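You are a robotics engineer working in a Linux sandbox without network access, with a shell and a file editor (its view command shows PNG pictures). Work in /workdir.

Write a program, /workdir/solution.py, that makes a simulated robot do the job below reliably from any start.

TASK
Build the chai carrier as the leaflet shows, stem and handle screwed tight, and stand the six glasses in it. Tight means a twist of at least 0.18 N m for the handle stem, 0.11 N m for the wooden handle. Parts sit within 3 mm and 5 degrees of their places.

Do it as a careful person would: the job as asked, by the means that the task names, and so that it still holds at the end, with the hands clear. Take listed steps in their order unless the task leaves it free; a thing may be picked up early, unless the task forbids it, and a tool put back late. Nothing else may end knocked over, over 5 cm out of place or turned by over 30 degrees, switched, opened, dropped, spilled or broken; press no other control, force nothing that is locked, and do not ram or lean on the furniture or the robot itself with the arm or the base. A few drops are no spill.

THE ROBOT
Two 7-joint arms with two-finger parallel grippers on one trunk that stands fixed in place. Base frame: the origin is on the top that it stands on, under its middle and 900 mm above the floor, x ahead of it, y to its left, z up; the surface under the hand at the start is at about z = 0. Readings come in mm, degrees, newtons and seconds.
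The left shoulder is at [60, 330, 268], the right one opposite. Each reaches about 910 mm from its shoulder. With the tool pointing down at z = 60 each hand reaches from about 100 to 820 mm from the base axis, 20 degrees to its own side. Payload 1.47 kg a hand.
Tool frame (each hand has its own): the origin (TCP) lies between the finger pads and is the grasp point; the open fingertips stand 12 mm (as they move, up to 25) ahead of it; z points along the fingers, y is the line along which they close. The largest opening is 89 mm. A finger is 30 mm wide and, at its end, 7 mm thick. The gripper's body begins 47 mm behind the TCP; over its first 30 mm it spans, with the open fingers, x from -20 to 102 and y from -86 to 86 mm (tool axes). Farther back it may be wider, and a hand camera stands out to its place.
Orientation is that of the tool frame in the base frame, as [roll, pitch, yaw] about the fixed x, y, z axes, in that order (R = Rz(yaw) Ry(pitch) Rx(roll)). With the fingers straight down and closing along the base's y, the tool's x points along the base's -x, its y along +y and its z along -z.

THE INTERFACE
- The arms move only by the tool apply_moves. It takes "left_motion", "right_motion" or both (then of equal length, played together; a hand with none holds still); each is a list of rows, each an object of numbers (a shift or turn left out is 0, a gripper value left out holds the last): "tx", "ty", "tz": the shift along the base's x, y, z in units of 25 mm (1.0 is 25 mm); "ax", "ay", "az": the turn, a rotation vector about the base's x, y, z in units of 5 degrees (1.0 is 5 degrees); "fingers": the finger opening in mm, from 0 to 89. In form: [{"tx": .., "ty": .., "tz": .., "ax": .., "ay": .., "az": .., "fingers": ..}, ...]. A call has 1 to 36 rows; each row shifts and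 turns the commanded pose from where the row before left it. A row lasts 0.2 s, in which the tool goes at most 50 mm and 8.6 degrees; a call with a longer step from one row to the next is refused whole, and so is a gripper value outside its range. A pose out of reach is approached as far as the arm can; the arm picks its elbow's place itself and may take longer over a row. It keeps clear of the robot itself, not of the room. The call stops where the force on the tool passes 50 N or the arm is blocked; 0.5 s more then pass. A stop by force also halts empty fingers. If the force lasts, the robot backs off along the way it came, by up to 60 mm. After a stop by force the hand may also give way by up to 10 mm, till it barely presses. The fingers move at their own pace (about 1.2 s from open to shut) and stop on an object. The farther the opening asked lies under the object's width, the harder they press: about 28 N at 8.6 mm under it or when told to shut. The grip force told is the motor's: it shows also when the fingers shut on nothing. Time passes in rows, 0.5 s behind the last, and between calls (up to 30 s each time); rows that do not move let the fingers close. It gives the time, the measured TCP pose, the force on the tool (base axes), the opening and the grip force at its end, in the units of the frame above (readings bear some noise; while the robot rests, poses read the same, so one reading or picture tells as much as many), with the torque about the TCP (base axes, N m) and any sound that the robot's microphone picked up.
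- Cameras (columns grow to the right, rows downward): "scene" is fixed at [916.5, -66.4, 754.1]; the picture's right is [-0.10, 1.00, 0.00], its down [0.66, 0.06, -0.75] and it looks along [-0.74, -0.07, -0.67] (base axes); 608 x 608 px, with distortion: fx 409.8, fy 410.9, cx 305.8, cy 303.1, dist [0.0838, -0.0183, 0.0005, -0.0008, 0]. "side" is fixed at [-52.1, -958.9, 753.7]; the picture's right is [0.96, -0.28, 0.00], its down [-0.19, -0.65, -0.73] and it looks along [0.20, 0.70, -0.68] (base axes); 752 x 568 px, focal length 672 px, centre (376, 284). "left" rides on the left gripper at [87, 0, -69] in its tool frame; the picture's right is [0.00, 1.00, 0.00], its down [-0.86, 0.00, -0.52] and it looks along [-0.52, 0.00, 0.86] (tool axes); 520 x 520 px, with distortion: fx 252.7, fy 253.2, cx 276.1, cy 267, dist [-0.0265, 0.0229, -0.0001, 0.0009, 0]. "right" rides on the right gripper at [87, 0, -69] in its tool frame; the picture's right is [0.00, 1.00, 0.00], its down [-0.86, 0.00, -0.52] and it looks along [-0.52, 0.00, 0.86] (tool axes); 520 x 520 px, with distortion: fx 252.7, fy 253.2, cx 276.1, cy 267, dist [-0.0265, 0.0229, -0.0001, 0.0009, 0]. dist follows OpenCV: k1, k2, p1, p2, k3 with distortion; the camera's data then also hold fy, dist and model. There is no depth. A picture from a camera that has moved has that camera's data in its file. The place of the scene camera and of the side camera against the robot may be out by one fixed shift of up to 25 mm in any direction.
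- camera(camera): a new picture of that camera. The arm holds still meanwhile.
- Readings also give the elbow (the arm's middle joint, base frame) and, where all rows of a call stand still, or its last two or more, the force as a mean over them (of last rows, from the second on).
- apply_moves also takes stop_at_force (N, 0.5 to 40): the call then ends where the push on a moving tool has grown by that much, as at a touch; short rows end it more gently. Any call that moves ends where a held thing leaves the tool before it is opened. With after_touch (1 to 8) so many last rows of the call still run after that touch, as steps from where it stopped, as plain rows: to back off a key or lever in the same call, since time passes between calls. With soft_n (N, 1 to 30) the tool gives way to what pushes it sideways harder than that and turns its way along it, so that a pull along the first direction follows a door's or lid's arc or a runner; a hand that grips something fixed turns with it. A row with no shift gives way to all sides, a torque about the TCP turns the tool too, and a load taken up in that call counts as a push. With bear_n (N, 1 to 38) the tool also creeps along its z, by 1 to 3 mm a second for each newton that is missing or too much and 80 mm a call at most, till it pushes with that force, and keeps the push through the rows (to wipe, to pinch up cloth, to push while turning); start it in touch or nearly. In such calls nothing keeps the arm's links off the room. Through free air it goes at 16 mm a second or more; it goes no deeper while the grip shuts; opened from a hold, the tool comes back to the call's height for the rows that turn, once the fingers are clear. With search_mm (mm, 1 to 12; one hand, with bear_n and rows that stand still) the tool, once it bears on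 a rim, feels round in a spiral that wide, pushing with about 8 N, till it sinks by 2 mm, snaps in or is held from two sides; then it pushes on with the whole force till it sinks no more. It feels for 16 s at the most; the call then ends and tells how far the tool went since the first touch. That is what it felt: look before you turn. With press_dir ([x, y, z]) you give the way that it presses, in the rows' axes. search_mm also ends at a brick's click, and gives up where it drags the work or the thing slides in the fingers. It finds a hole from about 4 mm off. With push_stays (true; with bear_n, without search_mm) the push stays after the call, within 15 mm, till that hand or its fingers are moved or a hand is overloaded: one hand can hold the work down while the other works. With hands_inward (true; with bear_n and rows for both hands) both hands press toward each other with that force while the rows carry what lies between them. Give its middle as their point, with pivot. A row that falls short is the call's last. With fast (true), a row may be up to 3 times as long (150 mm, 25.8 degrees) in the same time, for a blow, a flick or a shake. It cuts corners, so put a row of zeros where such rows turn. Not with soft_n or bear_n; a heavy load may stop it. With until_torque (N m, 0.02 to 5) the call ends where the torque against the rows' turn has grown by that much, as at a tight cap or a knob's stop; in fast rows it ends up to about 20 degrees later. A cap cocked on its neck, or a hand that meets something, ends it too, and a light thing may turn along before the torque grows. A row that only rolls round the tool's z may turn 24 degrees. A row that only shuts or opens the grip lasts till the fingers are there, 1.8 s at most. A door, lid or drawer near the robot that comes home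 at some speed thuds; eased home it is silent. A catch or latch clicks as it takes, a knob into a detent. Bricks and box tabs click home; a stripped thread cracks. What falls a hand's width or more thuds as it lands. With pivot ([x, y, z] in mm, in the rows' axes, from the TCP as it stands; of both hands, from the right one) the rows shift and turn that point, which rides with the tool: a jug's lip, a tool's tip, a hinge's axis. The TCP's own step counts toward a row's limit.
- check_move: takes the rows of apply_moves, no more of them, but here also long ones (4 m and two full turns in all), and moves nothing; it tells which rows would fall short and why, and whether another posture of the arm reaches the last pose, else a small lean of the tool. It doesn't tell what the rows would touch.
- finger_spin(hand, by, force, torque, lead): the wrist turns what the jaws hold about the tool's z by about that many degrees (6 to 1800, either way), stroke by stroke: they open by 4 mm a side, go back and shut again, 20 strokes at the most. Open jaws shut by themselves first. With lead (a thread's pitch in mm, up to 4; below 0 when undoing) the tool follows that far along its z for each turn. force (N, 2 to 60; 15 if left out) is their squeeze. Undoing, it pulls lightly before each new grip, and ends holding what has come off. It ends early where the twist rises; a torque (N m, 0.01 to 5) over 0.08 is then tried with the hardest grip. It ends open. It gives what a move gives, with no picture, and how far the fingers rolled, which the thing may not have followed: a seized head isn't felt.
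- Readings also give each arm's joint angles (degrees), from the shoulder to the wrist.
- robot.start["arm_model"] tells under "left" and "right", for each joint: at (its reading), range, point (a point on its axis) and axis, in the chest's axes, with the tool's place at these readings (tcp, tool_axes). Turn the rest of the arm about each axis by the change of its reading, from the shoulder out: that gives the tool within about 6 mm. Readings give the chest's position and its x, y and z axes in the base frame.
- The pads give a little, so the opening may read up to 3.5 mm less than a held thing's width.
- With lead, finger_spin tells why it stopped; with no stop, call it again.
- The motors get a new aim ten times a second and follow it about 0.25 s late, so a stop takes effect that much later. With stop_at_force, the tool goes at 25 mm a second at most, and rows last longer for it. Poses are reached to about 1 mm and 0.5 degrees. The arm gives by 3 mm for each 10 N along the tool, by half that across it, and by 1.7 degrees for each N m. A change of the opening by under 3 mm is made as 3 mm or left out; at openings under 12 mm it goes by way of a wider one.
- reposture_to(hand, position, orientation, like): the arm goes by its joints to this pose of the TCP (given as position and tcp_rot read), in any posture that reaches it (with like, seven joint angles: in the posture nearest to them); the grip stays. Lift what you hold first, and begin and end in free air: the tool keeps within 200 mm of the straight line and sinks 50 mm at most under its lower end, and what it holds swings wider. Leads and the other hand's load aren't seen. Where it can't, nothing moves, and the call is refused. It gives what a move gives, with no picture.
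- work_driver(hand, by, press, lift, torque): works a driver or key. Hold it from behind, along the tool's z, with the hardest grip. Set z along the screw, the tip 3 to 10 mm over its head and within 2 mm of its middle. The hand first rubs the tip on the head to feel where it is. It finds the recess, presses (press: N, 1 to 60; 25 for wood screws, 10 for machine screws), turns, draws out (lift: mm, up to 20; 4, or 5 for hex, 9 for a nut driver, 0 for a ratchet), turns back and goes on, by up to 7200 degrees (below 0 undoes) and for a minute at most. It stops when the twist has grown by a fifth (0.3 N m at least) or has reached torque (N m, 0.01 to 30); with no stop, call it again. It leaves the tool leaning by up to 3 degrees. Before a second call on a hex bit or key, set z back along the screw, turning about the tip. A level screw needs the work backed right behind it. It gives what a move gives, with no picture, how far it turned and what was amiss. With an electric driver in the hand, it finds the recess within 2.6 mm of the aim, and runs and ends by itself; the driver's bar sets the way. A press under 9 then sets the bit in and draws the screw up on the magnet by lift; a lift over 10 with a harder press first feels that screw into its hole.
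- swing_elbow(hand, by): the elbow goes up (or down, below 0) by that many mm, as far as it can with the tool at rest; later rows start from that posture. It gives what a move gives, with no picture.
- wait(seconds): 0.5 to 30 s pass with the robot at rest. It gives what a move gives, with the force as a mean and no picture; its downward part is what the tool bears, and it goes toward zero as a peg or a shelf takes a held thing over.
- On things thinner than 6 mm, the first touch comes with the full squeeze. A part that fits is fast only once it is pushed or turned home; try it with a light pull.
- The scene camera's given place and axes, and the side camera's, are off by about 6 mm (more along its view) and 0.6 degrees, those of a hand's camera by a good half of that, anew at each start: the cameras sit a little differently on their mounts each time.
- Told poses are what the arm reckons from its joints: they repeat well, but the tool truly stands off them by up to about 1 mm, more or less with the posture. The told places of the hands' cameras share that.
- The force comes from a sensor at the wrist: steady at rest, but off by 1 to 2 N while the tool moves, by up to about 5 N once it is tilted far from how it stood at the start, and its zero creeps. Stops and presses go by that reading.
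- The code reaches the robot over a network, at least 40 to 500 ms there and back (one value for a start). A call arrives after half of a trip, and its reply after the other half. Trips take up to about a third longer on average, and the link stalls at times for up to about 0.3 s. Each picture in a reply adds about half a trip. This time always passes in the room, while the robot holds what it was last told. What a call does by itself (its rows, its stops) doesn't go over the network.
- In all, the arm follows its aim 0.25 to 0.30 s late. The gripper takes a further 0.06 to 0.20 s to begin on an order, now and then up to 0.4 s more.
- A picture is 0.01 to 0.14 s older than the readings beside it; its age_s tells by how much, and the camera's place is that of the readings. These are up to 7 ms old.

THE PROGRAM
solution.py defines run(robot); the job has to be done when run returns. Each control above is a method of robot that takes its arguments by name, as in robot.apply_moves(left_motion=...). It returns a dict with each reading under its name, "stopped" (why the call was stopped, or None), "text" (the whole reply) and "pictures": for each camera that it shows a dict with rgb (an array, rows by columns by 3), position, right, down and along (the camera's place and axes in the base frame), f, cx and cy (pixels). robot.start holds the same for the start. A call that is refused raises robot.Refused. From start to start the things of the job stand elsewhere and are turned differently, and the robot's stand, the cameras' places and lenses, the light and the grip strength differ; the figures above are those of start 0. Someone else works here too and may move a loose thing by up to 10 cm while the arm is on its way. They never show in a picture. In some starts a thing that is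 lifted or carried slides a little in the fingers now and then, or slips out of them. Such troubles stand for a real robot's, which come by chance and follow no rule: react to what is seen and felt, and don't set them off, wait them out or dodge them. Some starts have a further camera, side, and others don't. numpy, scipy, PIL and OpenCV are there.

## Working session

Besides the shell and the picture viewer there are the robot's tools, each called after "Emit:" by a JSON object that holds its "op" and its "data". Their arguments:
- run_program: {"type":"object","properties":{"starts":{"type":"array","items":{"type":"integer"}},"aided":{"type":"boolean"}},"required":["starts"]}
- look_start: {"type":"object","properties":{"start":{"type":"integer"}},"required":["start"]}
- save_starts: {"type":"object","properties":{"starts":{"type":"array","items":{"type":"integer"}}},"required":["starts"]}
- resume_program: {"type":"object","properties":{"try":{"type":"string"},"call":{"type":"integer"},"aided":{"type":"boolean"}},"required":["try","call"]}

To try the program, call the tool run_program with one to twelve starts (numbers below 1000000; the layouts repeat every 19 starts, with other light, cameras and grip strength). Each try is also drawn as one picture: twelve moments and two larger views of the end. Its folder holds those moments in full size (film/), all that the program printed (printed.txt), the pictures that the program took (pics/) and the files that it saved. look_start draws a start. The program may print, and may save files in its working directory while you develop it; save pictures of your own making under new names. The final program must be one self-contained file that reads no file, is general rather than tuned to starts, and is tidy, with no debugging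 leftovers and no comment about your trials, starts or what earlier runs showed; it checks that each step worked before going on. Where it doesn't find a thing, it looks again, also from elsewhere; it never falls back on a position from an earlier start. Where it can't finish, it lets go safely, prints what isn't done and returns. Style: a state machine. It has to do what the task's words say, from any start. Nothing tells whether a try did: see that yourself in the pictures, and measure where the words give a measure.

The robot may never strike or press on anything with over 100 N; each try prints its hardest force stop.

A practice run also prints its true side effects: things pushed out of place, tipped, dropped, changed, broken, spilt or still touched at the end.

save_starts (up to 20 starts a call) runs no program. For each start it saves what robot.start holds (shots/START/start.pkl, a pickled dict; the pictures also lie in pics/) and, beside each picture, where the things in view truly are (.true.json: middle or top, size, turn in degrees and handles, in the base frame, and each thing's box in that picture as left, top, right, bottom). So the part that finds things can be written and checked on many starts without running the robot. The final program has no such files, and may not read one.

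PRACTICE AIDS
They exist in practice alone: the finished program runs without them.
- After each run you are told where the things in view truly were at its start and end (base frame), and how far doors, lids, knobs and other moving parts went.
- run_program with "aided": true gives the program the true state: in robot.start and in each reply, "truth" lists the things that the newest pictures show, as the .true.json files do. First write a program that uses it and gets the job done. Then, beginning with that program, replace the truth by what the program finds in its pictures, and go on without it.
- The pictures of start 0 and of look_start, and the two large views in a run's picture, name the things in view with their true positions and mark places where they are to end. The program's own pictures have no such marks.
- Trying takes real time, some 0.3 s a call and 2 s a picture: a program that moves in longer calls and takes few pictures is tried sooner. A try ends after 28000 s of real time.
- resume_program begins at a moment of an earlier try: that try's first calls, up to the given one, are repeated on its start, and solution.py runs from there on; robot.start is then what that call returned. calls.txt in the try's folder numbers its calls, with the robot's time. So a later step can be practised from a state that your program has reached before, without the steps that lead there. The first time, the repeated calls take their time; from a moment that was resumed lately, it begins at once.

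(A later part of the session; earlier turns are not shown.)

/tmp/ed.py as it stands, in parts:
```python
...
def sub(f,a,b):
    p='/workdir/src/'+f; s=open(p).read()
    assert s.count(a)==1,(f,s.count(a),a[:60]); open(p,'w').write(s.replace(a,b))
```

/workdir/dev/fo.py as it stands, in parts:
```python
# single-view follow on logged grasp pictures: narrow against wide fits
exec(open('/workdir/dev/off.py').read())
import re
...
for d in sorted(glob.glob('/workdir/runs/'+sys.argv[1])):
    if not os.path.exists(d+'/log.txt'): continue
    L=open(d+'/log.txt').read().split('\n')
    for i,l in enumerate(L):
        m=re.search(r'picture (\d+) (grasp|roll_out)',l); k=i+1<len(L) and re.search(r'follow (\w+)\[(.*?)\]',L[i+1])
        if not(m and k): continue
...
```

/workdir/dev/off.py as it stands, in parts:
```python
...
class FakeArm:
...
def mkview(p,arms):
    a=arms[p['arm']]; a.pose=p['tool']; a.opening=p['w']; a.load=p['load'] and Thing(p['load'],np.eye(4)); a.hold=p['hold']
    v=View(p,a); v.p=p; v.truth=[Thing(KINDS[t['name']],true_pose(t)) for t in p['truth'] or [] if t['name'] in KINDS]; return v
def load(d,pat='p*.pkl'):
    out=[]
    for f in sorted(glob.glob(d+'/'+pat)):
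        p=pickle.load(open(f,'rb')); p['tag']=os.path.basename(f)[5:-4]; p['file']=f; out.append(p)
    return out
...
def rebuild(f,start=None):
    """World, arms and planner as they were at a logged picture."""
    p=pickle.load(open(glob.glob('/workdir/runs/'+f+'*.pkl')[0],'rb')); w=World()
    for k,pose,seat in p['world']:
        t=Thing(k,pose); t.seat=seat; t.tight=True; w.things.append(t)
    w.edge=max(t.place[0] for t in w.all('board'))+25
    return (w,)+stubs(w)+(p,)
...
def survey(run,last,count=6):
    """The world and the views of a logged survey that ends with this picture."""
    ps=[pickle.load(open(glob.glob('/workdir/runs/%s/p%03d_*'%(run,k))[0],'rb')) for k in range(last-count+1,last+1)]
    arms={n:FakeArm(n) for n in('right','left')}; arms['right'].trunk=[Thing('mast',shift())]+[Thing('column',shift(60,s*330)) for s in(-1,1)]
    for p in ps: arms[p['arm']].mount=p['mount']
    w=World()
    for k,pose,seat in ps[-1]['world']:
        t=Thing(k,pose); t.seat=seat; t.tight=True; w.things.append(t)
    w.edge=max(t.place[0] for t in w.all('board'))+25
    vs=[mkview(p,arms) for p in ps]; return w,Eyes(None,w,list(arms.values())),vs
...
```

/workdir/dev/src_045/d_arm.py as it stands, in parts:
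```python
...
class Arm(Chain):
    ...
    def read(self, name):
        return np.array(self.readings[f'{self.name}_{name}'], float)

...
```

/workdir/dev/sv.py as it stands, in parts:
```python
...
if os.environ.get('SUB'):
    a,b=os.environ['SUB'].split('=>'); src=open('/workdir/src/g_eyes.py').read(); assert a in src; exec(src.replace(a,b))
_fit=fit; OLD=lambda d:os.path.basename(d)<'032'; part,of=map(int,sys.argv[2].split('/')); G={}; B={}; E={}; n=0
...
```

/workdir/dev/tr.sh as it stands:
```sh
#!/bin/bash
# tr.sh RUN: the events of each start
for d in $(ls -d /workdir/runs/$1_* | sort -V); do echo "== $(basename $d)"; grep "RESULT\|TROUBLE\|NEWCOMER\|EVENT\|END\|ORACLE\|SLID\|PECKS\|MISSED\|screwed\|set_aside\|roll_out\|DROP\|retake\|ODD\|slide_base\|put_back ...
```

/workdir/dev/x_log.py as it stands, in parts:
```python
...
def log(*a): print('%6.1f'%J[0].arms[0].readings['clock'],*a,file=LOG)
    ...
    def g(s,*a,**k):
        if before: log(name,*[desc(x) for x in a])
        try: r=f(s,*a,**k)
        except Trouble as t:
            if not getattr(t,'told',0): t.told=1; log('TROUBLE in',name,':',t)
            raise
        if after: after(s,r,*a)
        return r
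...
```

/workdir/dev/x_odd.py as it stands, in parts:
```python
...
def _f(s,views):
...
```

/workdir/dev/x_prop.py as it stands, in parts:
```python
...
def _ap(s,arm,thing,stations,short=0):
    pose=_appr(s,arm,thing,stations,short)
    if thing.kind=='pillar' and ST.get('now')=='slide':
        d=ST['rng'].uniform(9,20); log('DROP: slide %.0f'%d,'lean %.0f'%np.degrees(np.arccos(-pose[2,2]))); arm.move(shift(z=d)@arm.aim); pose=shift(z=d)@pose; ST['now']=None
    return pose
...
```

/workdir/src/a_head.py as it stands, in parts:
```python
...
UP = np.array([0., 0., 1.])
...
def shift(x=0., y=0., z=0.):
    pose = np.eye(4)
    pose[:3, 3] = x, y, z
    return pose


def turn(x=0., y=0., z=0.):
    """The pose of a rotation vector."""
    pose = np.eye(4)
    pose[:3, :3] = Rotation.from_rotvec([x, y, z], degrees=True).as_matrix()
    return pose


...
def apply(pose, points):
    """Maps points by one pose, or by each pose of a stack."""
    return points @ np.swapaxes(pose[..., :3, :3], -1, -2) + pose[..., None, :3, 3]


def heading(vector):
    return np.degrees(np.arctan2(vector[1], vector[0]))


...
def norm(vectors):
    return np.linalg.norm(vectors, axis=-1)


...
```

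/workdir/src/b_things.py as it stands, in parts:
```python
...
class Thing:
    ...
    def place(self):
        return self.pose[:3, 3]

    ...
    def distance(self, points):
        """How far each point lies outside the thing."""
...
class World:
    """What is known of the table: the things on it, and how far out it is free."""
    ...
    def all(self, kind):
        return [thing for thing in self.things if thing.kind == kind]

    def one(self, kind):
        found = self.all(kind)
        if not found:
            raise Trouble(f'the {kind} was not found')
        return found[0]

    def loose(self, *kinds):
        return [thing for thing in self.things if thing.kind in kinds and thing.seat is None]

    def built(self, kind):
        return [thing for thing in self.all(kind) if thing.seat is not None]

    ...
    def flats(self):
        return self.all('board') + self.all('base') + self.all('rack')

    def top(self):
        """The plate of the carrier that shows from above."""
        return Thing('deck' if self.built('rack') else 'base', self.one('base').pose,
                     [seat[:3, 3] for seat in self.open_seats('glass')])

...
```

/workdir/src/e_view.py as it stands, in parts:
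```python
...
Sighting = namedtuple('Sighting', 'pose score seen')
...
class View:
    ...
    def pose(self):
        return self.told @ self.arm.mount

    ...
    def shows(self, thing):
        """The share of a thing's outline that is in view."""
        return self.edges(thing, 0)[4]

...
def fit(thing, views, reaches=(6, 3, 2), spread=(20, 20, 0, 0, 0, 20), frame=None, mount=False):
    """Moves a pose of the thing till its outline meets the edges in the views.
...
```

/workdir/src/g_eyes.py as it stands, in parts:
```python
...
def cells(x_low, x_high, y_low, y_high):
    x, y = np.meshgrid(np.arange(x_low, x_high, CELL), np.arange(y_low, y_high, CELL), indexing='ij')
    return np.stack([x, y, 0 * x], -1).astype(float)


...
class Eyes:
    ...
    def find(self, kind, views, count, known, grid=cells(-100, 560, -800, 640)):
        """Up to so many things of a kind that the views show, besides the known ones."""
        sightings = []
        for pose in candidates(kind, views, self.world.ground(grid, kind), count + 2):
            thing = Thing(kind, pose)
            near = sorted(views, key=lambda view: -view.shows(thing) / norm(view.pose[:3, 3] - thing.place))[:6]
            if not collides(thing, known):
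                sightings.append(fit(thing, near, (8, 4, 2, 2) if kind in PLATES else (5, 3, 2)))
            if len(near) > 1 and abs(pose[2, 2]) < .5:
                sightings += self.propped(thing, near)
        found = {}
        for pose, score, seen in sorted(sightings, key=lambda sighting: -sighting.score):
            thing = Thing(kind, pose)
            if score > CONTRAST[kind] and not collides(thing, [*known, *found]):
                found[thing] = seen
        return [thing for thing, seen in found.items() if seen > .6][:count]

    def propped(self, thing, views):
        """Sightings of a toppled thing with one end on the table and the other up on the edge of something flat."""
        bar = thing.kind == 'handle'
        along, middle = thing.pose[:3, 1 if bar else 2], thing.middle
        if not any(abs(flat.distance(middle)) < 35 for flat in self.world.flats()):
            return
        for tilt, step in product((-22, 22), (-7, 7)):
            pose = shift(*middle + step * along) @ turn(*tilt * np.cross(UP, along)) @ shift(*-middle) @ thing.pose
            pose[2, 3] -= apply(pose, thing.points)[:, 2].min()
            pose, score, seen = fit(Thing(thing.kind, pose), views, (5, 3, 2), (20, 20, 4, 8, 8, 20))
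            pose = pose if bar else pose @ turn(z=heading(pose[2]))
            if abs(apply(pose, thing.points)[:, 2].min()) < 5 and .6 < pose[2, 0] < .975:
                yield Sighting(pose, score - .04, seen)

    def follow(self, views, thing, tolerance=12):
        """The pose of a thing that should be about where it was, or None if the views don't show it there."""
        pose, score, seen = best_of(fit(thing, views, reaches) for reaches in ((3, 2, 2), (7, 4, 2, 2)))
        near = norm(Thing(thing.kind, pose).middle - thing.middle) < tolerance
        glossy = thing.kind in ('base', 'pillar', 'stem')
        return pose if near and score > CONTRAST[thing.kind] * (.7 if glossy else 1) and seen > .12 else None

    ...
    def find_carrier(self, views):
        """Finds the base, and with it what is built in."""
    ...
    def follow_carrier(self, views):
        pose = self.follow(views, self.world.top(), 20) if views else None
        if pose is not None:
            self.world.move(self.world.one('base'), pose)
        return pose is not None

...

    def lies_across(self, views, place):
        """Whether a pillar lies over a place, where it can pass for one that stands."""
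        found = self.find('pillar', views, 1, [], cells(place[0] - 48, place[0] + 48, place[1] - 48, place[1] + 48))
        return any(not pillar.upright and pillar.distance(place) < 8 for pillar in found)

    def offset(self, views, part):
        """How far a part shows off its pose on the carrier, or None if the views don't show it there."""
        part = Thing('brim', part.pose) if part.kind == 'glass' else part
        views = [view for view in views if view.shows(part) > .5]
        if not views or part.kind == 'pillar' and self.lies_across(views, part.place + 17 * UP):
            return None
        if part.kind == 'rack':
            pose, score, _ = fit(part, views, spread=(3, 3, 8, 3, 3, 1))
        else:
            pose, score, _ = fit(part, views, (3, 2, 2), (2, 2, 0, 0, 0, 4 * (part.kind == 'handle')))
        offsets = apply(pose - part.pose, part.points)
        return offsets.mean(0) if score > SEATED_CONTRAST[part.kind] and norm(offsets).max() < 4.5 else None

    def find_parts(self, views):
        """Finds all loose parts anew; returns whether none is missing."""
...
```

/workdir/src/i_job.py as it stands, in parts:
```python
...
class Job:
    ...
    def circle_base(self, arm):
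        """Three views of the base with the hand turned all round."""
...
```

Emit:
{"op": "run_program", "data": {"starts": [262,264,267,268,269,270], "aided": true}}

```text
start 262: the program ran to its end; ended at 1232 s after 620 calls; force stops 0; side effects: none; picture: runs/052_start262/film.png
truly, at the start (base frame, mm): carrier base middle [255.0, -114.0, 39.0], turned -83.0 degrees; glass rack middle [211.0, -417.0, 23.0], turned -94.0 degrees; brass pillar middle [429.0, -280.0, 36.0], turned 90.0 degrees; brass pillar middle [429.0, -320.0, 36.0], turned 90.0 degrees; brass pillar middle [429.0, -360.0, 36.0], turned 90.0 degrees; brass pillar middle [429.0, -400.0, 36.0], turned 90.0 degrees; chai glass middle [261.0, 97.0, 43.0], turned 105.0 degrees; chai glass middle [314.0, 233.0, 43.0], turned 57.0 degrees; chai glass middle [272.0, 357.0, 43.0], turned 153.0 degrees; chai glass middle [77.0, 141.0, 43.0], turned -77.0 degrees; chai glass middle [417.0, -53.0, 43.0], turned -53.0 degrees; chai glass middle [373.0, 82.0, 43.0], turned 102.0 degrees; handle stem middle [401.0, 313.0, 13.0], turned 80.0 degrees; wooden handle middle [429.0, -452.0, 32.0], turned 0.0 degrees; leaflet middle [604.0, 36.0, 133.0], turned -94.0 degrees; watering can middle [650.0, -320.0, 105.0], turned 160.0 degrees
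truly, at the end (base frame, mm): carrier base middle [255.0, -114.0, 39.0], turned -83.0 degrees; glass rack middle [211.0, -417.0, 23.0], turned -94.0 degrees; brass pillar middle [199.0, -240.0, 36.0], turned -13.0 degrees; brass pillar middle [169.0, -6.0, 36.0], turned 72.0 degrees; brass pillar middle [256.0, 39.0, 13.0], turned 84.0 degrees; brass pillar middle [429.0, -400.0, 36.0], turned 90.0 degrees; chai glass middle [261.0, 97.0, 43.0], turned 105.0 degrees; chai glass middle [314.0, 233.0, 43.0], turned 57.0 degrees; chai glass middle [272.0, 357.0, 43.0], turned 153.0 degrees; chai glass middle [77.0, 141.0, 43.0], turned -77.0 degrees; chai glass middle [417.0, -53.0, 43.0], turned -53.0 degrees; chai glass middle [373.0, 82.0, 43.0], turned 102.0 degrees; handle stem middle [169.0, 105.0, 45.0], turned -89.0 degrees; wooden handle middle [429.0, -452.0, 32.0], turned 0.0 degrees; leaflet middle [604.0, 36.0, 133.0], turned -94.0 degrees
Not done: pillar (2), rack (1), stem (1), glass (6), handle (1), tightening the stem, tightening the handle
Last troubles: the fingers have no proper grip on the pillar; the fingers have no proper grip on the pillar; the fingers have no proper grip on the pillar
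troubles 10

start 264: the program ran to its end; ended at 703 s after 369 calls; force stops 0; side effects: none; picture: runs/052_start264/film.png
truly, at the start (base frame, mm): carrier base middle [254.0, -256.0, 39.0], turned -88.0 degrees; glass rack middle [145.0, -587.0, 23.0], turned -60.0 degrees; brass pillar middle [377.0, -436.0, 36.0], turned 89.0 degrees; brass pillar middle [377.0, -476.0, 36.0], turned 89.0 degrees; brass pillar middle [377.0, -516.0, 36.0], turned 89.0 degrees; brass pillar middle [376.0, -556.0, 36.0], turned 89.0 degrees; chai glass middle [92.0, -198.0, 43.0], turned -150.0 degrees; chai glass middle [258.0, -64.0, 43.0], turned 12.0 degrees; chai glass middle [273.0, 43.0, 43.0], turned 103.0 degrees; chai glass middle [354.0, -52.0, 43.0], turned 140.0 degrees; chai glass middle [338.0, 133.0, 43.0], turned 34.0 degrees; chai glass middle [133.0, 27.0, 43.0], turned 140.0 degrees; handle stem middle [125.0, -84.0, 13.0], turned 52.0 degrees; wooden handle middle [376.0, -608.0, 32.0], turned -1.0 degrees; leaflet middle [529.0, -69.0, 133.0], turned -90.0 degrees; spray bottle trigger middle [718.0, -144.0, 225.0], turned to -0.0 degrees (shut 0.0, open 20.0)
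truly, at the end (base frame, mm): carrier base middle [303.0, -233.0, 39.0], turned -88.0 degrees; glass rack middle [303.0, -233.0, 59.0], turned 92.0 degrees; brass pillar middle [379.0, -348.0, 36.0], turned 74.0 degrees; brass pillar middle [371.0, -112.0, 36.0], turned -29.0 degrees; brass pillar middle [228.0, -117.0, 36.0], turned -77.0 degrees; brass pillar middle [235.0, -352.0, 36.0], turned 43.0 degrees; chai glass middle [92.0, -198.0, 43.0], turned -150.0 degrees; chai glass middle [258.0, -64.0, 43.0], turned 12.0 degrees; chai glass middle [273.0, 43.0, 43.0], turned 103.0 degrees; chai glass middle [354.0, -52.0, 43.0], turned 140.0 degrees; chai glass middle [338.0, 133.0, 43.0], turned 34.0 degrees; chai glass middle [133.0, 27.0, 43.0], turned 140.0 degrees; handle stem middle [259.0, 195.0, 45.0], turned 58.0 degrees; wooden handle middle [376.0, -608.0, 32.0], turned -1.0 degrees; leaflet middle [532.0, -69.0, 133.0], turned -89.0 degrees; parts board middle [376.0, -526.0, 12.0], turned -91.0 degrees
truly, parts that move: spray bottle trigger turns from 0 (shut) to 20 (open) degrees: -0 at the start, -0 to -0 on the way, -0 at the end
troubles 2

start 267: the program ran to its end; ended at 1120 s after 513 calls; force stops 0; side effects: none; picture: runs/052_start267/film.png
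truly, at the start (base frame, mm): carrier base middle [206.0, -34.0, 39.0], turned -173.0 degrees; glass rack middle [222.0, -336.0, 23.0], turned -91.0 degrees; brass pillar middle [429.0, -180.0, 36.0], turned 90.0 degrees; brass pillar middle [429.0, -220.0, 36.0], turned 90.0 degrees; brass pillar middle [429.0, -260.0, 36.0], turned 90.0 degrees; brass pillar middle [429.0, -300.0, 36.0], turned 90.0 degrees; chai glass middle [396.0, 74.0, 43.0], turned 90.0 degrees; chai glass middle [301.0, 186.0, 43.0], turned -166.0 degrees; chai glass middle [186.0, 291.0, 43.0], turned 4.0 degrees; chai glass middle [387.0, 257.0, 43.0], turned 81.0 degrees; chai glass middle [375.0, 359.0, 43.0], turned 23.0 degrees; chai glass middle [276.0, 308.0, 43.0], turned 96.0 degrees; handle stem middle [110.0, 147.0, 13.0], turned 11.0 degrees; wooden handle middle [429.0, -352.0, 32.0], turned 0.0 degrees; leaflet middle [587.0, 226.0, 133.0], turned -85.0 degrees; parts board middle [429.0, -270.0, 12.0], turned -90.0 degrees
truly, at the end (base frame, mm): carrier base middle [217.0, -34.0, 39.0], turned 179.0 degrees; glass rack middle [222.0, -336.0, 23.0], turned -91.0 degrees; brass pillar middle [337.0, 35.0, 36.0], turned -177.0 degrees; brass pillar middle [333.0, -109.0, 36.0], turned -84.0 degrees; brass pillar middle [98.0, -103.0, 36.0], turned -134.0 degrees; brass pillar middle [528.0, -206.0, 7.0], turned -178.0 degrees; chai glass middle [396.0, 74.0, 43.0], turned 90.0 degrees; chai glass middle [301.0, 186.0, 43.0], turned -166.0 degrees; chai glass middle [186.0, 291.0, 43.0], turned 4.0 degrees; chai glass middle [387.0, 257.0, 43.0], turned 81.0 degrees; chai glass middle [375.0, 359.0, 43.0], turned 23.0 degrees; chai glass middle [276.0, 308.0, 43.0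], turned 96.0 degrees; handle stem middle [199.0, 136.0, 45.0], turned -58.0 degrees; wooden handle middle [429.0, -352.0, 32.0], turned 0.0 degrees; watering can middle [654.0, -219.0, 105.0], turned 154.0 degrees; parts board middle [429.0, -270.0, 12.0], turned -90.0 degrees
Not done: pillar (1), rack (1), stem (1), glass (6), handle (1), tightening the stem, tightening the handle
Last troubles: the hand is stopped on its way down to the pillar; the hand is stopped on its way down to the pillar; the hand is stopped on its way down to the pillar
troubles 10

start 268: the program ran to its end; ended at 696 s after 413 calls; force stops 0; side effects: none; picture: runs/052_start268/film.png
truly, at the start (base frame, mm): carrier base middle [224.0, -250.0, 39.0], turned -90.0 degrees; glass rack middle [133.0, -550.0, 23.0], turned -99.0 degrees; brass pillar middle [379.0, -430.0, 36.0], turned 90.0 degrees; brass pillar middle [379.0, -470.0, 36.0], turned 90.0 degrees; brass pillar middle [379.0, -510.0, 36.0], turned 90.0 degrees; brass pillar middle [379.0, -550.0, 36.0], turned 90.0 degrees; chai glass middle [362.0, -279.0, 43.0], turned 113.0 degrees; chai glass middle [288.0, -67.0, 43.0], turned -70.0 degrees; chai glass middle [48.0, -233.0, 43.0], turned 19.0 degrees; chai glass middle [359.0, 25.0, 43.0], turned 133.0 degrees; chai glass middle [366.0, 123.0, 43.0], turned -93.0 degrees; chai glass middle [215.0, 155.0, 43.0], turned 175.0 degrees; handle stem middle [149.0, 40.0, 13.0], turned -113.0 degrees; wooden handle middle [379.0, -602.0, 32.0], turned 0.0 degrees; leaflet middle [540.0, -106.0, 133.0], turned -82.0 degrees; watering can middle [600.0, -470.0, 105.0], turned 160.0 degrees
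truly, at the end (base frame, mm): carrier base middle [307.0, -238.0, 39.0], turned -90.0 degrees; glass rack middle [307.0, -238.0, 59.0], turned 90.0 degrees; brass pillar middle [235.0, -356.0, 36.0], turned 54.0 degrees; brass pillar middle [235.0, -120.0, 36.0], turned -29.0 degrees; brass pillar middle [378.0, -356.0, 36.0], turned 50.0 degrees; brass pillar middle [379.0, -120.0, 36.0], turned -28.0 degrees; chai glass middle [259.0, 60.0, 43.0], turned -143.0 degrees; chai glass middle [288.0, -67.0, 43.0], turned -70.0 degrees; chai glass middle [48.0, -233.0, 43.0], turned 19.0 degrees; chai glass middle [359.0, 25.0, 43.0], turned 133.0 degrees; chai glass middle [366.0, 123.0, 43.0], turned -93.0 degrees; chai glass middle [215.0, 155.0, 43.0], turned 175.0 degrees; handle stem middle [125.0, -90.0, 45.0], turned -34.0 degrees; wooden handle middle [378.0, -602.0, 32.0], turned 0.0 degrees; leaflet middle [540.0, -106.0, 133.0], turned -82.0 degrees; parts board middle [378.0, -520.0, 12.0], turned -90.0 degrees
troubles 4

start 269: the program ran to its end; ended at 639 s after 369 calls; force stops 0; side effects: none; picture: runs/052_start269/film.png
truly, at the start (base frame, mm): carrier base middle [274.0, 0.0, 39.0], turned -90.0 degrees; glass rack middle [257.0, -343.0, 23.0], turned -103.0 degrees; brass pillar middle [429.0, -180.0, 36.0], turned 90.0 degrees; brass pillar middle [429.0, -220.0, 36.0], turned 90.0 degrees; brass pillar middle [429.0, -260.0, 36.0], turned 90.0 degrees; brass pillar middle [429.0, -300.0, 36.0], turned 90.0 degrees; chai glass middle [109.0, 136.0, 43.0], turned 46.0 degrees; chai glass middle [359.0, 395.0, 43.0], turned 49.0 degrees; chai glass middle [93.0, 28.0, 43.0], turned 76.0 degrees; chai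 glass middle [375.0, 275.0, 43.0], turned 59.0 degrees; chai glass middle [413.0, 126.0, 43.0], turned -18.0 degrees; chai glass middle [231.0, 224.0, 43.0], turned 129.0 degrees; handle stem middle [115.0, -67.0, 13.0], turned -134.0 degrees; wooden handle middle [429.0, -352.0, 32.0], turned 0.0 degrees; parts board middle [429.0, -270.0, 12.0], turned -90.0 degrees; watering can middle [650.0, -220.0, 105.0], turned 160.0 degrees
truly, at the end (base frame, mm): carrier base middle [274.0, 0.0, 39.0], turned -90.0 degrees; glass rack middle [274.0, 1.0, 59.0], turned -90.0 degrees; brass pillar middle [346.0, 118.0, 36.0], turned 140.0 degrees; brass pillar middle [346.0, -118.0, 36.0], turned 55.0 degrees; brass pillar middle [202.0, -118.0, 36.0], turned -82.0 degrees; brass pillar middle [202.0, 119.0, 36.0], turned 178.0 degrees; chai glass middle [109.0, 136.0, 43.0], turned 46.0 degrees; chai glass middle [359.0, 395.0, 43.0], turned 49.0 degrees; chai glass middle [93.0, 28.0, 43.0], turned 76.0 degrees; chai glass middle [375.0, 275.0, 43.0], turned 59.0 degrees; chai glass middle [413.0, 126.0, 43.0], turned -18.0 degrees; chai glass middle [231.0, 224.0, 43.0], turned 129.0 degrees; handle stem middle [124.0, -104.0, 45.0], turned -9.0 degrees; wooden handle middle [429.0, -352.0, 32.0], turned 0.0 degrees; leaflet middle [596.0, 152.0, 133.0], turned -85.0 degrees; parts board middle [429.0, -270.0, 12.0], turned -90.0 degrees
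truly, parts that move: spray bottle trigger turns from 0 (shut) to 20 (open) degrees: -0 at the start, -0 to -0 on the way, -0 at the end
troubles 2

start 270: the program ran to its end; ended at 910 s after 509 calls; force stops 0; side effects: none; picture: runs/052_start270/film.png
truly, at the start (base frame, mm): carrier base middle [200.0, -84.0, 39.0], turned 89.0 degrees; glass rack middle [246.0, -407.0, 23.0], turned -92.0 degrees; brass pillar middle [429.0, -280.0, 36.0], turned 90.0 degrees; brass pillar middle [429.0, -320.0, 36.0], turned 90.0 degrees; brass pillar middle [429.0, -360.0, 36.0], turned 90.0 degrees; brass pillar middle [429.0, -400.0, 36.0], turned 90.0 degrees; chai glass middle [150.0, 235.0, 43.0], turned -39.0 degrees; chai glass middle [194.0, 102.0, 43.0], turned 174.0 degrees; chai glass middle [289.0, 99.0, 43.0], turned -74.0 degrees; chai glass middle [408.0, -1.0, 43.0], turned 105.0 degrees; chai glass middle [422.0, 258.0, 43.0], turned 98.0 degrees; chai glass middle [248.0, 209.0, 43.0], turned 36.0 degrees; handle stem middle [393.0, -100.0, 13.0], turned 68.0 degrees; wooden handle middle [429.0, -452.0, 32.0], turned 0.0 degrees; leaflet middle [604.0, 50.0, 133.0], turned -89.0 degrees; parts board middle [429.0, -370.0, 12.0], turned -90.0 degrees
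truly, at the end (base frame, mm): carrier base middle [201.0, -84.0, 39.0], turned 89.0 degrees; glass rack middle [201.0, -84.0, 59.0], turned 89.0 degrees; brass pillar middle [270.0, -204.0, 36.0], turned 10.0 degrees; brass pillar middle [276.0, 32.0, 36.0], turned 133.0 degrees; brass pillar middle [126.0, -200.0, 36.0], turned -131.0 degrees; brass pillar middle [132.0, 35.0, 36.0], turned 160.0 degrees; chai glass middle [150.0, 235.0, 43.0], turned -39.0 degrees; chai glass middle [194.0, 102.0, 43.0], turned 174.0 degrees; chai glass middle [289.0, 99.0, 43.0], turned -74.0 degrees; chai glass middle [408.0, -1.0, 43.0], turned 105.0 degrees; chai glass middle [422.0, 258.0, 43.0], turned 98.0 degrees; chai glass middle [248.0, 209.0, 43.0], turned 36.0 degrees; handle stem middle [394.0, 106.0, 45.0], turned 138.0 degrees; wooden handle middle [429.0, -452.0, 32.0], turned 0.0 degrees; leaflet middle [604.0, 50.0, 133.0], turned -89.0 degrees; plate rest middle [246.0, -406.0, 10.0], turned -93.0 degrees
truly, parts that move: spray bottle trigger turns from 0 (shut) to 20 (open) degrees: -0 at the start, -0 to -0 on the way, -0 at the end
troubles 6
```

```bash
cd /workdir; dev/tr.sh 052 120 | grep -v "refusals\|EVENT apply\|SLID\|tilt 180\|injected\|END\|set_aside stem" | awk '{k=$0; sub(/^ *[0-9.]+ +/,"",k); sub(/pic [0-9]+/,"",k); if(/^==/) delete s; if(s[k]++<2) print}' | head -110
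```

```text
== 052_start262
 144.8 DROP: slide 15 lean 30
 168.7   PECKS [-0.4  0.4]
 198.2 DROP pillar against board [ 379.2 -282.5    1.5]
 245.6   ODD pillar [396.0, -297.0, 19.0] yaw -133.0 tilt 56 miss 3 pic 23
 317.9 DROP pillar against base [254.6  36.6   1.5]
 365.1   ODD pillar [254.0, 39.0, 13.0] yaw 129.0 tilt 72 miss 11 pic 33
 413.9   ODD pillar [254.0, 39.0, 13.0] yaw 129.0 tilt 72 miss 23 pic 39
 443.3 DROP: slide 17 lean 30
 445.8 TROUBLE in grasp : the fingers have no proper grip on the pillar
 485.8   ODD pillar [254.0, 39.0, 13.0] yaw 129.0 tilt 72 miss 10 pic 46
 517.1 TROUBLE in grasp : the fingers have no proper grip on the pillar
 559.2   ODD pillar [256.0, 39.0, 13.0] yaw 84.0 tilt 71 miss 9 pic 53
 607.0   ODD pillar [256.0, 39.0, 13.0] yaw 84.0 tilt 71 miss 24 pic 59
 679.6   ODD pillar [256.0, 39.0, 13.0] yaw 84.0 tilt 71 miss 8 pic 66
 728.9   ODD pillar [256.0, 39.0, 13.0] yaw 84.0 tilt 71 miss 25 pic 72
 797.9   ODD pillar [256.0, 39.0, 13.0] yaw 84.0 tilt 71 miss 7 pic 79
 848.0   ODD pillar [256.0, 39.0, 13.0] yaw 84.0 tilt 71 miss 24 pic 85
 915.8   ODD pillar [256.0, 39.0, 13.0] yaw 84.0 tilt 71 miss 9 pic 92
== 052_start264
  64.8 slide_base [ 303.1 -232.7    0. ]
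 160.5 DROP: slide 16 lean 15
 195.7 DROP: slide 15 lean 15
 254.1 DROP pillar against board [ 328.6 -515.     1.5]
 300.4   ODD pillar [335.0, -522.0, 15.0] yaw 69.0 tilt 65 miss 2 pic 27
 344.9 DROP pillar against base [ 415.  -216.9    1.5]
 400.4   ODD pillar [335.0, -522.0, 15.0] yaw 69.0 tilt 65 miss 2 pic 34
 449.2 set_aside pillar[ 411. -184.    7.]
 569.2 set_aside pillar[ 337. -523.   16.]
== 052_start267
  75.9 slide_base [218.2 -32.7   0. ]
 182.4 DROP pillar against base [258.6  82.7   1.5]
 231.7   ODD pillar [266.0, 76.0, 12.0] yaw 34.0 tilt 74 miss 4 pic 21
 270.0 DROP pillar against board [ 381.4 -235.5    1.5]
 322.9   ODD pillar [266.0, 76.0, 12.0] yaw 34.0 tilt 74 miss 5 pic 28
 322.9   ODD pillar [392.0, -237.0, 17.0] yaw 158.0 tilt 61 miss 1 pic 28
 379.9   ODD pillar [266.0, 76.0, 12.0] yaw 34.0 tilt 74 miss 6 pic 34
 379.9   ODD pillar [392.0, -237.0, 17.0] yaw 158.0 tilt 61 miss 2 pic 34
 432.4   PECKS [0.6 0.2]
 438.1 TROUBLE in fit_part : the pillar does not show in its seat
 486.6   ODD pillar [266.0, 76.0, 12.0] yaw 35.0 tilt 74 miss 4 pic 43
 506.3 DROP: slide 20 lean 30
 545.3 DROP: slide 9 lean 30
 566.3 TROUBLE in lower : the pillar met something on its way down
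 566.3 put_back right
 571.4   EVENT reposture_to stopped (right hand): the held thing left the tool; the commanded pose is now the measured o
 571.4 TROUBLE in put_back : stopped (right hand): the held thing left the tool; the commanded pose is now the measured 
 618.1   ODD pillar [266.0, 76.0, 12.0] yaw 35.0 tilt 74 miss 4 pic 54
 651.1 TROUBLE in fit_part : stopped in row 3 (left hand): the held thing left the tool; the commanded pose is now the m
 782.5 TROUBLE in grasp : the hand is stopped on its way down to the pillar
 834.0 set_aside pillar[ 528. -202.    7.]
 834.0 roll_out pillar[ 528. -202.    7.]
 845.6   picture 72 roll_out
 853.5 TROUBLE in roll_out : the hand is stopped on its way down to the pillar
 956.4 set_aside pillar[ 528. -204.    7.]
 956.4 roll_out pillar[ 528. -204.    7.]
 969.0   picture 85 roll_out
 979.5 TROUBLE in roll_out : the hand is stopped on its way down to the pillar
1087.4 set_aside pillar[ 528. -204.    7.]
1087.4 roll_out pillar[ 528. -204.    7.]
1100.5   picture 98 roll_out
== 052_start268
  65.4 set_aside glass[ 363. -280.   42.] 
 104.0 slide_base [ 307.9 -238.6    0. ]
 198.3 DROP pillar against board [ 327.1 -444.6    1.5]
 238.5   ODD pillar [345.0, -430.0, 19.0] yaw -58.0 tilt 57 miss 2 pic 23
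 287.1 TROUBLE in fit_part : the pillar does not show in its seat
 358.8 DROP pillar against base [ 198.6 -191.5    1.5]
 402.0   ODD pillar [200.0, -184.0, 13.0] yaw 35.0 tilt 72 miss 4 pic 39
 447.4   parts False base[ 307. -239.   39.] pillar[ 235. -356.   36.]* rack[ 133. -551.   23.] handle[ 378. -604.   32.
 447.4   ODD pillar [200.0, -184.0, 13.0] yaw 35.0 tilt 72 miss 177 pic 45
 470.8 DROP: slide 19 lean 30
 507.1 DROP: slide 10 lean 30
 539.2   PECKS [-0.6  1. ]
 543.7 TROUBLE in fit_part : no loose pillar was found
 584.7   ODD pillar [200.0, -184.0, 13.0] yaw 34.0 tilt 72 miss 4 pic 57
 638.2   PECKS [ 3.5 -1.6]
== 052_start269
 179.0 DROP pillar against board [ 378.3 -149.9    1.5]
 239.1 DROP: slide 17 lean 30
 287.9 DROP pillar against base [383.2  27.3   1.5]
 408.2 DROP: slide 17 lean 30
 487.6   PECKS [-0.1  1.8]
 492.5 set_aside pillar[414. -14.   7.]
 632.1   PECKS [ 0.1 -1.2]
== 052_start270
 146.6 DROP: slide 11 lean 30
 154.7 TROUBLE in fit_part : the pillar has left the fingers
 215.1 DROP: slide 14 lean 15
 270.6 DROP pillar against board [ 379.2 -397.7    1.5]
 352.7 DROP pillar against base [ 297.5 -164.1    1.5]
 444.4 set_aside pillar[ 256. -234.    7.]
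 444.4 roll_out pillar[ 256. -234.    7.]
 472.0   picture 46 roll_out
 483.6 TROUBLE in roll_out : the arm fell short
 525.9   ODD pillar [254.0, -238.0, 7.0] yaw -54.0 tilt 90 miss 6 pic 52
 525.9 set_aside pillar[ 259. -235.    7.]
 637.2   PECKS [-1.1 -0.6]
 641.9 TROUBLE in fit_part : the pillar does not show in its seat
 760.2 TROUBLE in fit_part : the pillar does not show in its seat
```

```bash
cd /workdir; export OMP_NUM_THREADS=1 OPENBLAS_NUM_THREADS=1; cat > /tmp/b.py <<'EOF'
exec(open('/workdir/dev/off.py').read())
import re
n=0; ims=[]
for d in sorted(glob.glob('/workdir/runs/'+sys.argv[1])):
    if not os.path.exists(d+'/log.txt'): continue
    L=open(d+'/log.txt').read().split('\n')
    for i,l in enumerate(L):
        m=re.search(r'picture (\d+) confirm',l); k=[x for x in L[i+1:i+3] if 'shows pillar' in x]
        if not(m and k): continue
        p=pickle.load(open(glob.glob(d+'/p%03d_*'%int(m.group(1)))[0],'rb'))
        if not p['truth']: continue
        arms={p['arm']:FakeArm(p['arm'])}; arms[p['arm']].mount=p['mount']; v=mkview(p,arms); c=np.array(re.search(r'\[(.*?)\]',k[0]).group(1).split(),float)
        w=World()
        for a,q,seat in p['world']: t=Thing(a,q); t.seat=seat; w.things.append(t)
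        e=Eyes(None,w,[]); t=min(w.all('pillar'),key=lambda t:norm(t.middle-c)); n+=1
        if v.shows(w.top())>.15: e.follow_carrier([v])
        there=any(u['name']=='brass pillar' and norm(u['centre']-t.middle)<4 for u in p['truth'])
        if (e.offset([v],t) is None)==there:
            x,y,_=t.place; f=e.find('pillar',[v],1,[],cells(x-48,x+48,y-48,y+48))
            print(d[-12:],m.group(1),'there',there,'shows %.2f'%v.shows(t),'up %.2f'%fit(t,[v],(3,2,2),(2,2,0,0,0,0)).score,[(g.upright,round(fit(g,[v],()).score,2)) for g in f],'lean %.0f'%np.degrees(np.arcsin(p['tool'][2,0])))
print(n)
EOF
python /tmp/b.py '05[12]_*' > /tmp/o1 & python /tmp/b.py '04[1-4]_*' > /tmp/o2; python /tmp/b.py '03[56]_*' >/tmp/o3; wait; cat /tmp/o1 /tmp/o2 /tmp/o3
```

```text
052_start267 37 there True shows 1.00 up 0.63 [(np.False_, np.float64(0.68))] lean -45
052_start268 26 there True shows 1.00 up 0.49 [(np.False_, np.float64(0.59))] lean -45
052_start270 57 there True shows 1.00 up 0.53 [(np.False_, np.float64(0.64))] lean -45
052_start270 68 there True shows 1.00 up 0.28 [(np.False_, np.float64(0.58))] lean -45
35
041_start234 32 there True shows 1.00 up 0.44 [(np.False_, np.float64(0.65))] lean -45
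041_start239 27 there True shows 1.00 up 0.02 [] lean 60
042_start232 37 there True shows 1.00 up 0.52 [(np.False_, np.float64(0.75))] lean -45
043_start246 45 there True shows 1.00 up 0.65 [(np.False_, np.float64(0.71))] lean -45
043_start247 40 there True shows 1.00 up 0.37 [(np.False_, np.float64(0.71))] lean -45
145
036_start209 34 there True shows 1.00 up 0.29 [(np.False_, np.float64(0.39))] lean -30
036_start217 28 there True shows 1.00 up 0.42 [(np.False_, np.float64(0.47))] lean -30
96
```

```bash
cd /workdir; export OMP_NUM_THREADS=1 OPENBLAS_NUM_THREADS=1; cat > /tmp/e1.py <<'EOF'
exec(open('/tmp/ed.py').read())
sub('g_eyes.py','''        views = [view for view in views if view.shows(part) > .5]
        if not views or part.kind == 'pillar' and self.lies_across(views, part.place + 17 * UP):
            return None
''','''        if part.kind == 'pillar' and len(views) > 1 and self.lies_across(views, part.place + 17 * UP):
            return None
        views = [view for view in views if view.shows(part) > .5]
        if not views:
            return None
''')
EOF
python /tmp/e1.py; cat > /tmp/b.py <<'EOF'
exec(open('/workdir/dev/off.py').read())
n=0
for d in sorted(glob.glob('/workdir/runs/'+sys.argv[1])):
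    fs=[f for f in sorted(glob.glob(d+'/p*circle_base.pkl'))][6:]
    for f in fs[2::3]:
        k=int(os.path.basename(f)[1:4]); w,e,vs=survey(d.split('/')[-1],k,3); e.follow_carrier(vs)
        for t in w.built('pillar'):
            n+=1
            if e.offset(vs,t) is None: print(d[-12:],k,t.middle,e.lies_across(vs,t.place+17*UP),any(u['name']=='brass pillar' and norm(u['centre']-t.middle)<4 for v in vs for u in v.p['truth'] or []))
print(n)
EOF
python /tmp/b.py '0[45]*' > /tmp/o1 & cat > /tmp/a.py <<'EOF'
exec(open('/workdir/dev/off.py').read())
ims=[]
for run,last,c in ('052_start262',39,(254,39,13)),('052_start268',45,(200,-184,13)):
    w,e,vs=survey(run,last,12); e.find_carrier(vs); S=[]; _f=fit
    def fit(*a,**k):
        s=_f(*a,**k); u=Thing(a[0].kind,s.pose)
        if u.kind=='pillar' and norm(u.middle-c)<45: print('  ',a[0].middle,'%.0f'%heading(a[0].pose[:,2]),'->',u.middle,u.pose[:3,2].round(2).tolist(),'%.2f'%s.score,len(a)>3,'gap %.1f'%w.one('base').distance(apply(u.pose,np.linspace(9,51,5)[:,None]*UP)).min())
        return s
    print(e.find_parts(vs)); fit=_f
EOF
python /tmp/a.py; wait; cat /tmp/o1
```

```text
   [252.  36.  36.] 0 -> [253.8  35.4  36. ] [0.0, 0.0, 1.0] 0.40 False gap 18.6
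   [252.  36.  46.] 0 -> [253.7  35.2  46. ] [0.0, 0.0, 1.0] 0.33 False gap 20.5
   [252.  12.  46.] 0 -> [255.4  19.   46. ] [0.0, 0.0, 1.0] 0.26 False gap 9.2
   [256.   33.   14.9] 90 -> [254.7  35.2  10.2] [-0.17, 0.92, 0.35] 0.51 True gap -1.4
   [256.   47.   14.9] 90 -> [252.8  44.5  13.2] [-0.17, 0.98, 0.11] 0.50 True gap 6.9
   [256.   33.   14.9] 90 -> [254.   38.8  11.3] [-0.08, 0.87, -0.49] 0.64 True gap 6.7
   [256.   47.   14.9] 90 -> [254.   40.8   8.7] [-0.09, 0.89, -0.44] 0.63 True gap 5.5
   [256.  16.  23.] 90 -> [255.4  20.4  23. ] [-0.12, 0.99, 0.0] 0.35 False gap 7.0
   [256.    9.   14.9] 90 -> [257.5  13.4   9.4] [-0.12, 0.96, 0.25] 0.30 True gap -6.8
   [256.   23.   14.9] 90 -> [255.7  25.9  10.4] [-0.14, 0.96, 0.25] 0.44 True gap -5.1
   [256.    9.   14.9] 90 -> [257.   17.5  14.9] [-0.11, 0.95, -0.3] 0.36 True gap 0.4
   [256.   23.   14.9] 90 -> [255.   29.   14.9] [-0.12, 0.95, -0.28] 0.49 True gap 2.7
   [252.  64.   7.] 90 -> [250.8  58.7   7. ] [-0.18, 0.98, 0.0] 0.33 False gap 21.1
True
   [ 212. -180.   36.] 0 -> [ 214.6 -186.7   36. ] [0.0, 0.0, 1.0] 0.28 False gap 8.9
   [ 188. -172.   36.] 0 -> [ 187.2 -179.8   36. ] [0.0, 0.0, 1.0] 0.19 False gap 36.4
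   [ 212. -176.   46.] 0 -> [ 212.7 -182.9   46. ] [0.0, 0.0, 1.0] 0.13 False gap 14.1
   [ 188. -172.   46.] 0 -> [ 187.5 -175.2   46. ] [0.0, 0.0, 1.0] 0.11 False gap 37.2
   [ 193.  -184.    14.9] -0 -> [ 196.1 -183.1    9. ] [0.9, -0.18, 0.39] 0.52 True gap 8.6
   [ 207.  -184.    14.9] -0 -> [ 204.5 -184.7   12.2] [0.92, -0.18, 0.34] 0.51 True gap 3.4
   [ 193.  -184.    14.9] -0 -> [ 194.2 -182.7    9.2] [0.96, -0.18, 0.21] 0.49 True gap 9.1
   [ 207.  -184.    14.9] -0 -> [ 204.6 -184.7   11.7] [0.95, -0.19, 0.26] 0.49 True gap 1.2
   [ 224. -188.   23.] 165 -> [ 224.9 -188.5   23. ] [-0.97, 0.25, 0.0] 0.19 False gap 7.0
   [ 230.8 -189.8   14.9] 165 -> [ 230.5 -189.6   11.2] [-0.94, 0.18, 0.3] 0.23 True gap -7.9
   [ 217.2 -186.2   14.9] 165 -> [ 213.4 -186.4   13. ] [-0.98, 0.19, -0.03] 0.40 True gap -2.4
   [ 230.8 -189.8   14.9] 165 -> [ 229.3 -188.9   18.3] [-0.96, 0.15, -0.22] 0.26 True gap 2.3
   [ 217.2 -186.2   14.9] 165 -> [ 210.2 -185.8   13.7] [-0.95, 0.18, -0.27] 0.46 True gap 3.5
   [ 176. -180.    7.] 165 -> [ 175.1 -179.7    7. ] [-0.99, 0.15, 0.0] 0.27 False gap 27.7
False
042_start233 46 [  93.9 -110.8   36. ] True True
043_start241 45 [109.6   3.9  36. ] True True
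051_start267 78 [  97.8 -103.1   36. ] True True
172
```

```bash
cd /workdir; export OMP_NUM_THREADS=1 OPENBLAS_NUM_THREADS=1; cat > /tmp/e1.py <<'EOF'
exec(open('/tmp/ed.py').read())
s=open('/workdir/src/g_eyes.py').read(); a=s.index('    def propped('); b=s.index('    def follow(')
sub('g_eyes.py',s[a:b],'''    def propped(self, thing):
        """The thing with one end on the table and the other raised, if it lies near the edge of something flat."""
        across, middle = np.cross(UP, thing.pose[:3, 1 if thing.kind == 'handle' else 2]), thing.middle
        if abs(thing.pose[2, 2]) < .5 and any(abs(flat.distance(middle)) < 35 for flat in self.world.flats()):
            for tilt in 18, -18, 26, -26, 34, -34:
                pose = shift(*middle) @ turn(*tilt * across) @ shift(*-middle) @ thing.pose
                yield Thing(thing.kind, shift(z=-apply(pose, thing.points)[:, 2].min()) @ pose)

''')
sub('g_eyes.py','''            if len(near) > 1 and abs(pose[2, 2]) < .5:
                sightings += self.propped(thing, near)
''','''            for trial in self.propped(thing) if len(views) > 1 else []:
                pose, score, seen = fit(trial, near, (5, 3, 2))
                sightings.append(Sighting(pose, score - .04, seen))
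''')
s=open('/workdir/src/g_eyes.py').read(); a=s.index('    def lies_across('); b=s.index('    def offset(')
sub('g_eyes.py',s[a:b],'''    def lying_contrast(self, views, place):
        """How well a pillar shows lying over a place, where it could pass for one that stands."""
        found = self.find('pillar', views, 1, [], cells(place[0] - 48, place[0] + 48, place[1] - 48, place[1] + 48))
        return sum(fit(pillar, views, ()).score for pillar in found if not pillar.upright and pillar.distance(place) < 8)

''')
sub('g_eyes.py','''        if part.kind == 'pillar' and len(views) > 1 and self.lies_across(views, part.place + 17 * UP):
            return None
''','')
sub('g_eyes.py','''        offsets = apply(pose - part.pose, part.points)
''','''        if part.kind == 'pillar' and self.lying_contrast(views, part.place + 17 * UP) > 2.1 * score:
            return None
        offsets = apply(pose - part.pose, part.points)
''')
EOF
python /tmp/e1.py; cat > /tmp/b.py <<'EOF'
exec(open('/workdir/dev/off.py').read())
R=[]
for d in sorted(glob.glob('/workdir/runs/'+sys.argv[1])):
    fs=[f for f in sorted(glob.glob(d+'/p*circle_base.pkl'))][6:]
    for f in fs[2::3]:
        k=int(os.path.basename(f)[1:4]); w,e,vs=survey(d.split('/')[-1],k,3); e.follow_carrier(vs)
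        for t in w.built('pillar'):
            us=[v for v in vs if v.shows(t)>.5]; s=fit(t,us,(3,2,2),(2,2,0,0,0,0)).score; l=e.lying_contrast(us,t.place+17*UP); R.append((round(l/s,2),round(s,2),len(us)))
print(len(R),sorted(R)[-6:])
EOF
python /tmp/b.py '0[45]*' > /tmp/o1 & cat > /tmp/a.py <<'EOF'
exec(open('/workdir/dev/off.py').read())
for run,last,n,c in ('052_start262',39,12,(254,39,13)),('052_start268',45,12,(200,-184,13)),('052_start268',39,6,(200,-184,13)),('052_start267',34,12,(266,76,12)),('051_start262',33,6,(255,38,13)),('051_start262',40,6,(255,38,13)),('051_start265',37,6,(404,-141,13)),('051_start265',46,6,(404,-141,13)),('051_start262',23,6,(397,-298,19)),('051_start263',25,6,(393,-332,18)),('051_start267',28,6,(392,-236,17)),('051_start267',28,6,(303,96,7)),('052_start264',27,6,(335,-522,15)):
    w,e,vs=survey(run,last,n); e.find_carrier(vs); t0=time.time(); ok=e.find_parts(vs)
    t=min(w.loose('pillar'),key=lambda t:norm(t.middle-c)); print(run,ok,t.middle-c,t.pose[:3,2].round(2).tolist(),'%.2f'%fit(t,vs,()).score,'%.1fs'%(time.time()-t0))
EOF
python /tmp/a.py; wait; cat /tmp/o1
```

```text
052_start262 True [-0.4 -2.7  7.1] [-0.06, 0.83, -0.56] 0.48 9.3s
052_start268 True [ 4.4 -0.2  3.7] [0.89, -0.16, 0.44] 0.45 10.5s
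052_start268 True [ 5.8 -0.3  3.7] [0.89, -0.15, 0.44] 0.48 8.2s
052_start267 True [ 0.1 -3.3  8.1] [-0.14, 0.82, -0.56] 0.48 10.7s
051_start262 True [ 0.9 -3.5  7.1] [-0.08, 0.83, -0.56] 0.47 7.0s
051_start262 True [ 1.2 -2.8  7.1] [-0.07, 0.83, -0.56] 0.48 7.2s
051_start265 True [-6.6 -0.4  3.7] [0.9, 0.01, -0.44] 0.53 7.6s
051_start265 True [-6.4 -0.4  3.7] [0.9, 0.0, -0.44] 0.52 6.7s
051_start262 True [ 3.8 -1.4  1.1] [-0.8, 0.22, -0.56] 0.63 8.7s
051_start263 True [-0.1 -0.4  2.1] [0.81, -0.16, 0.56] 0.62 10.3s
051_start267 True [ 1.1 -1.4 -0.3] [0.89, -0.09, 0.44] 0.65 9.2s
051_start267 True [ 1.9 -4.2  0. ] [-0.29, 0.96, 0.0] 0.45 9.1s
052_start264 True [ 1.7 -1.   1.7] [-0.84, 0.31, -0.44] 0.73 8.4s
172 [(np.float64(0.0), np.float64(0.54), 3), (np.float64(0.0), np.float64(0.54), 3), (np.float64(0.0), np.float64(0.54), 3), (np.float64(0.0), np.float64(0.55), 3), (np.float64(1.21), np.float64(0.31), 3), (np.float64(1.35), np.float64(0.3), 3)]
```

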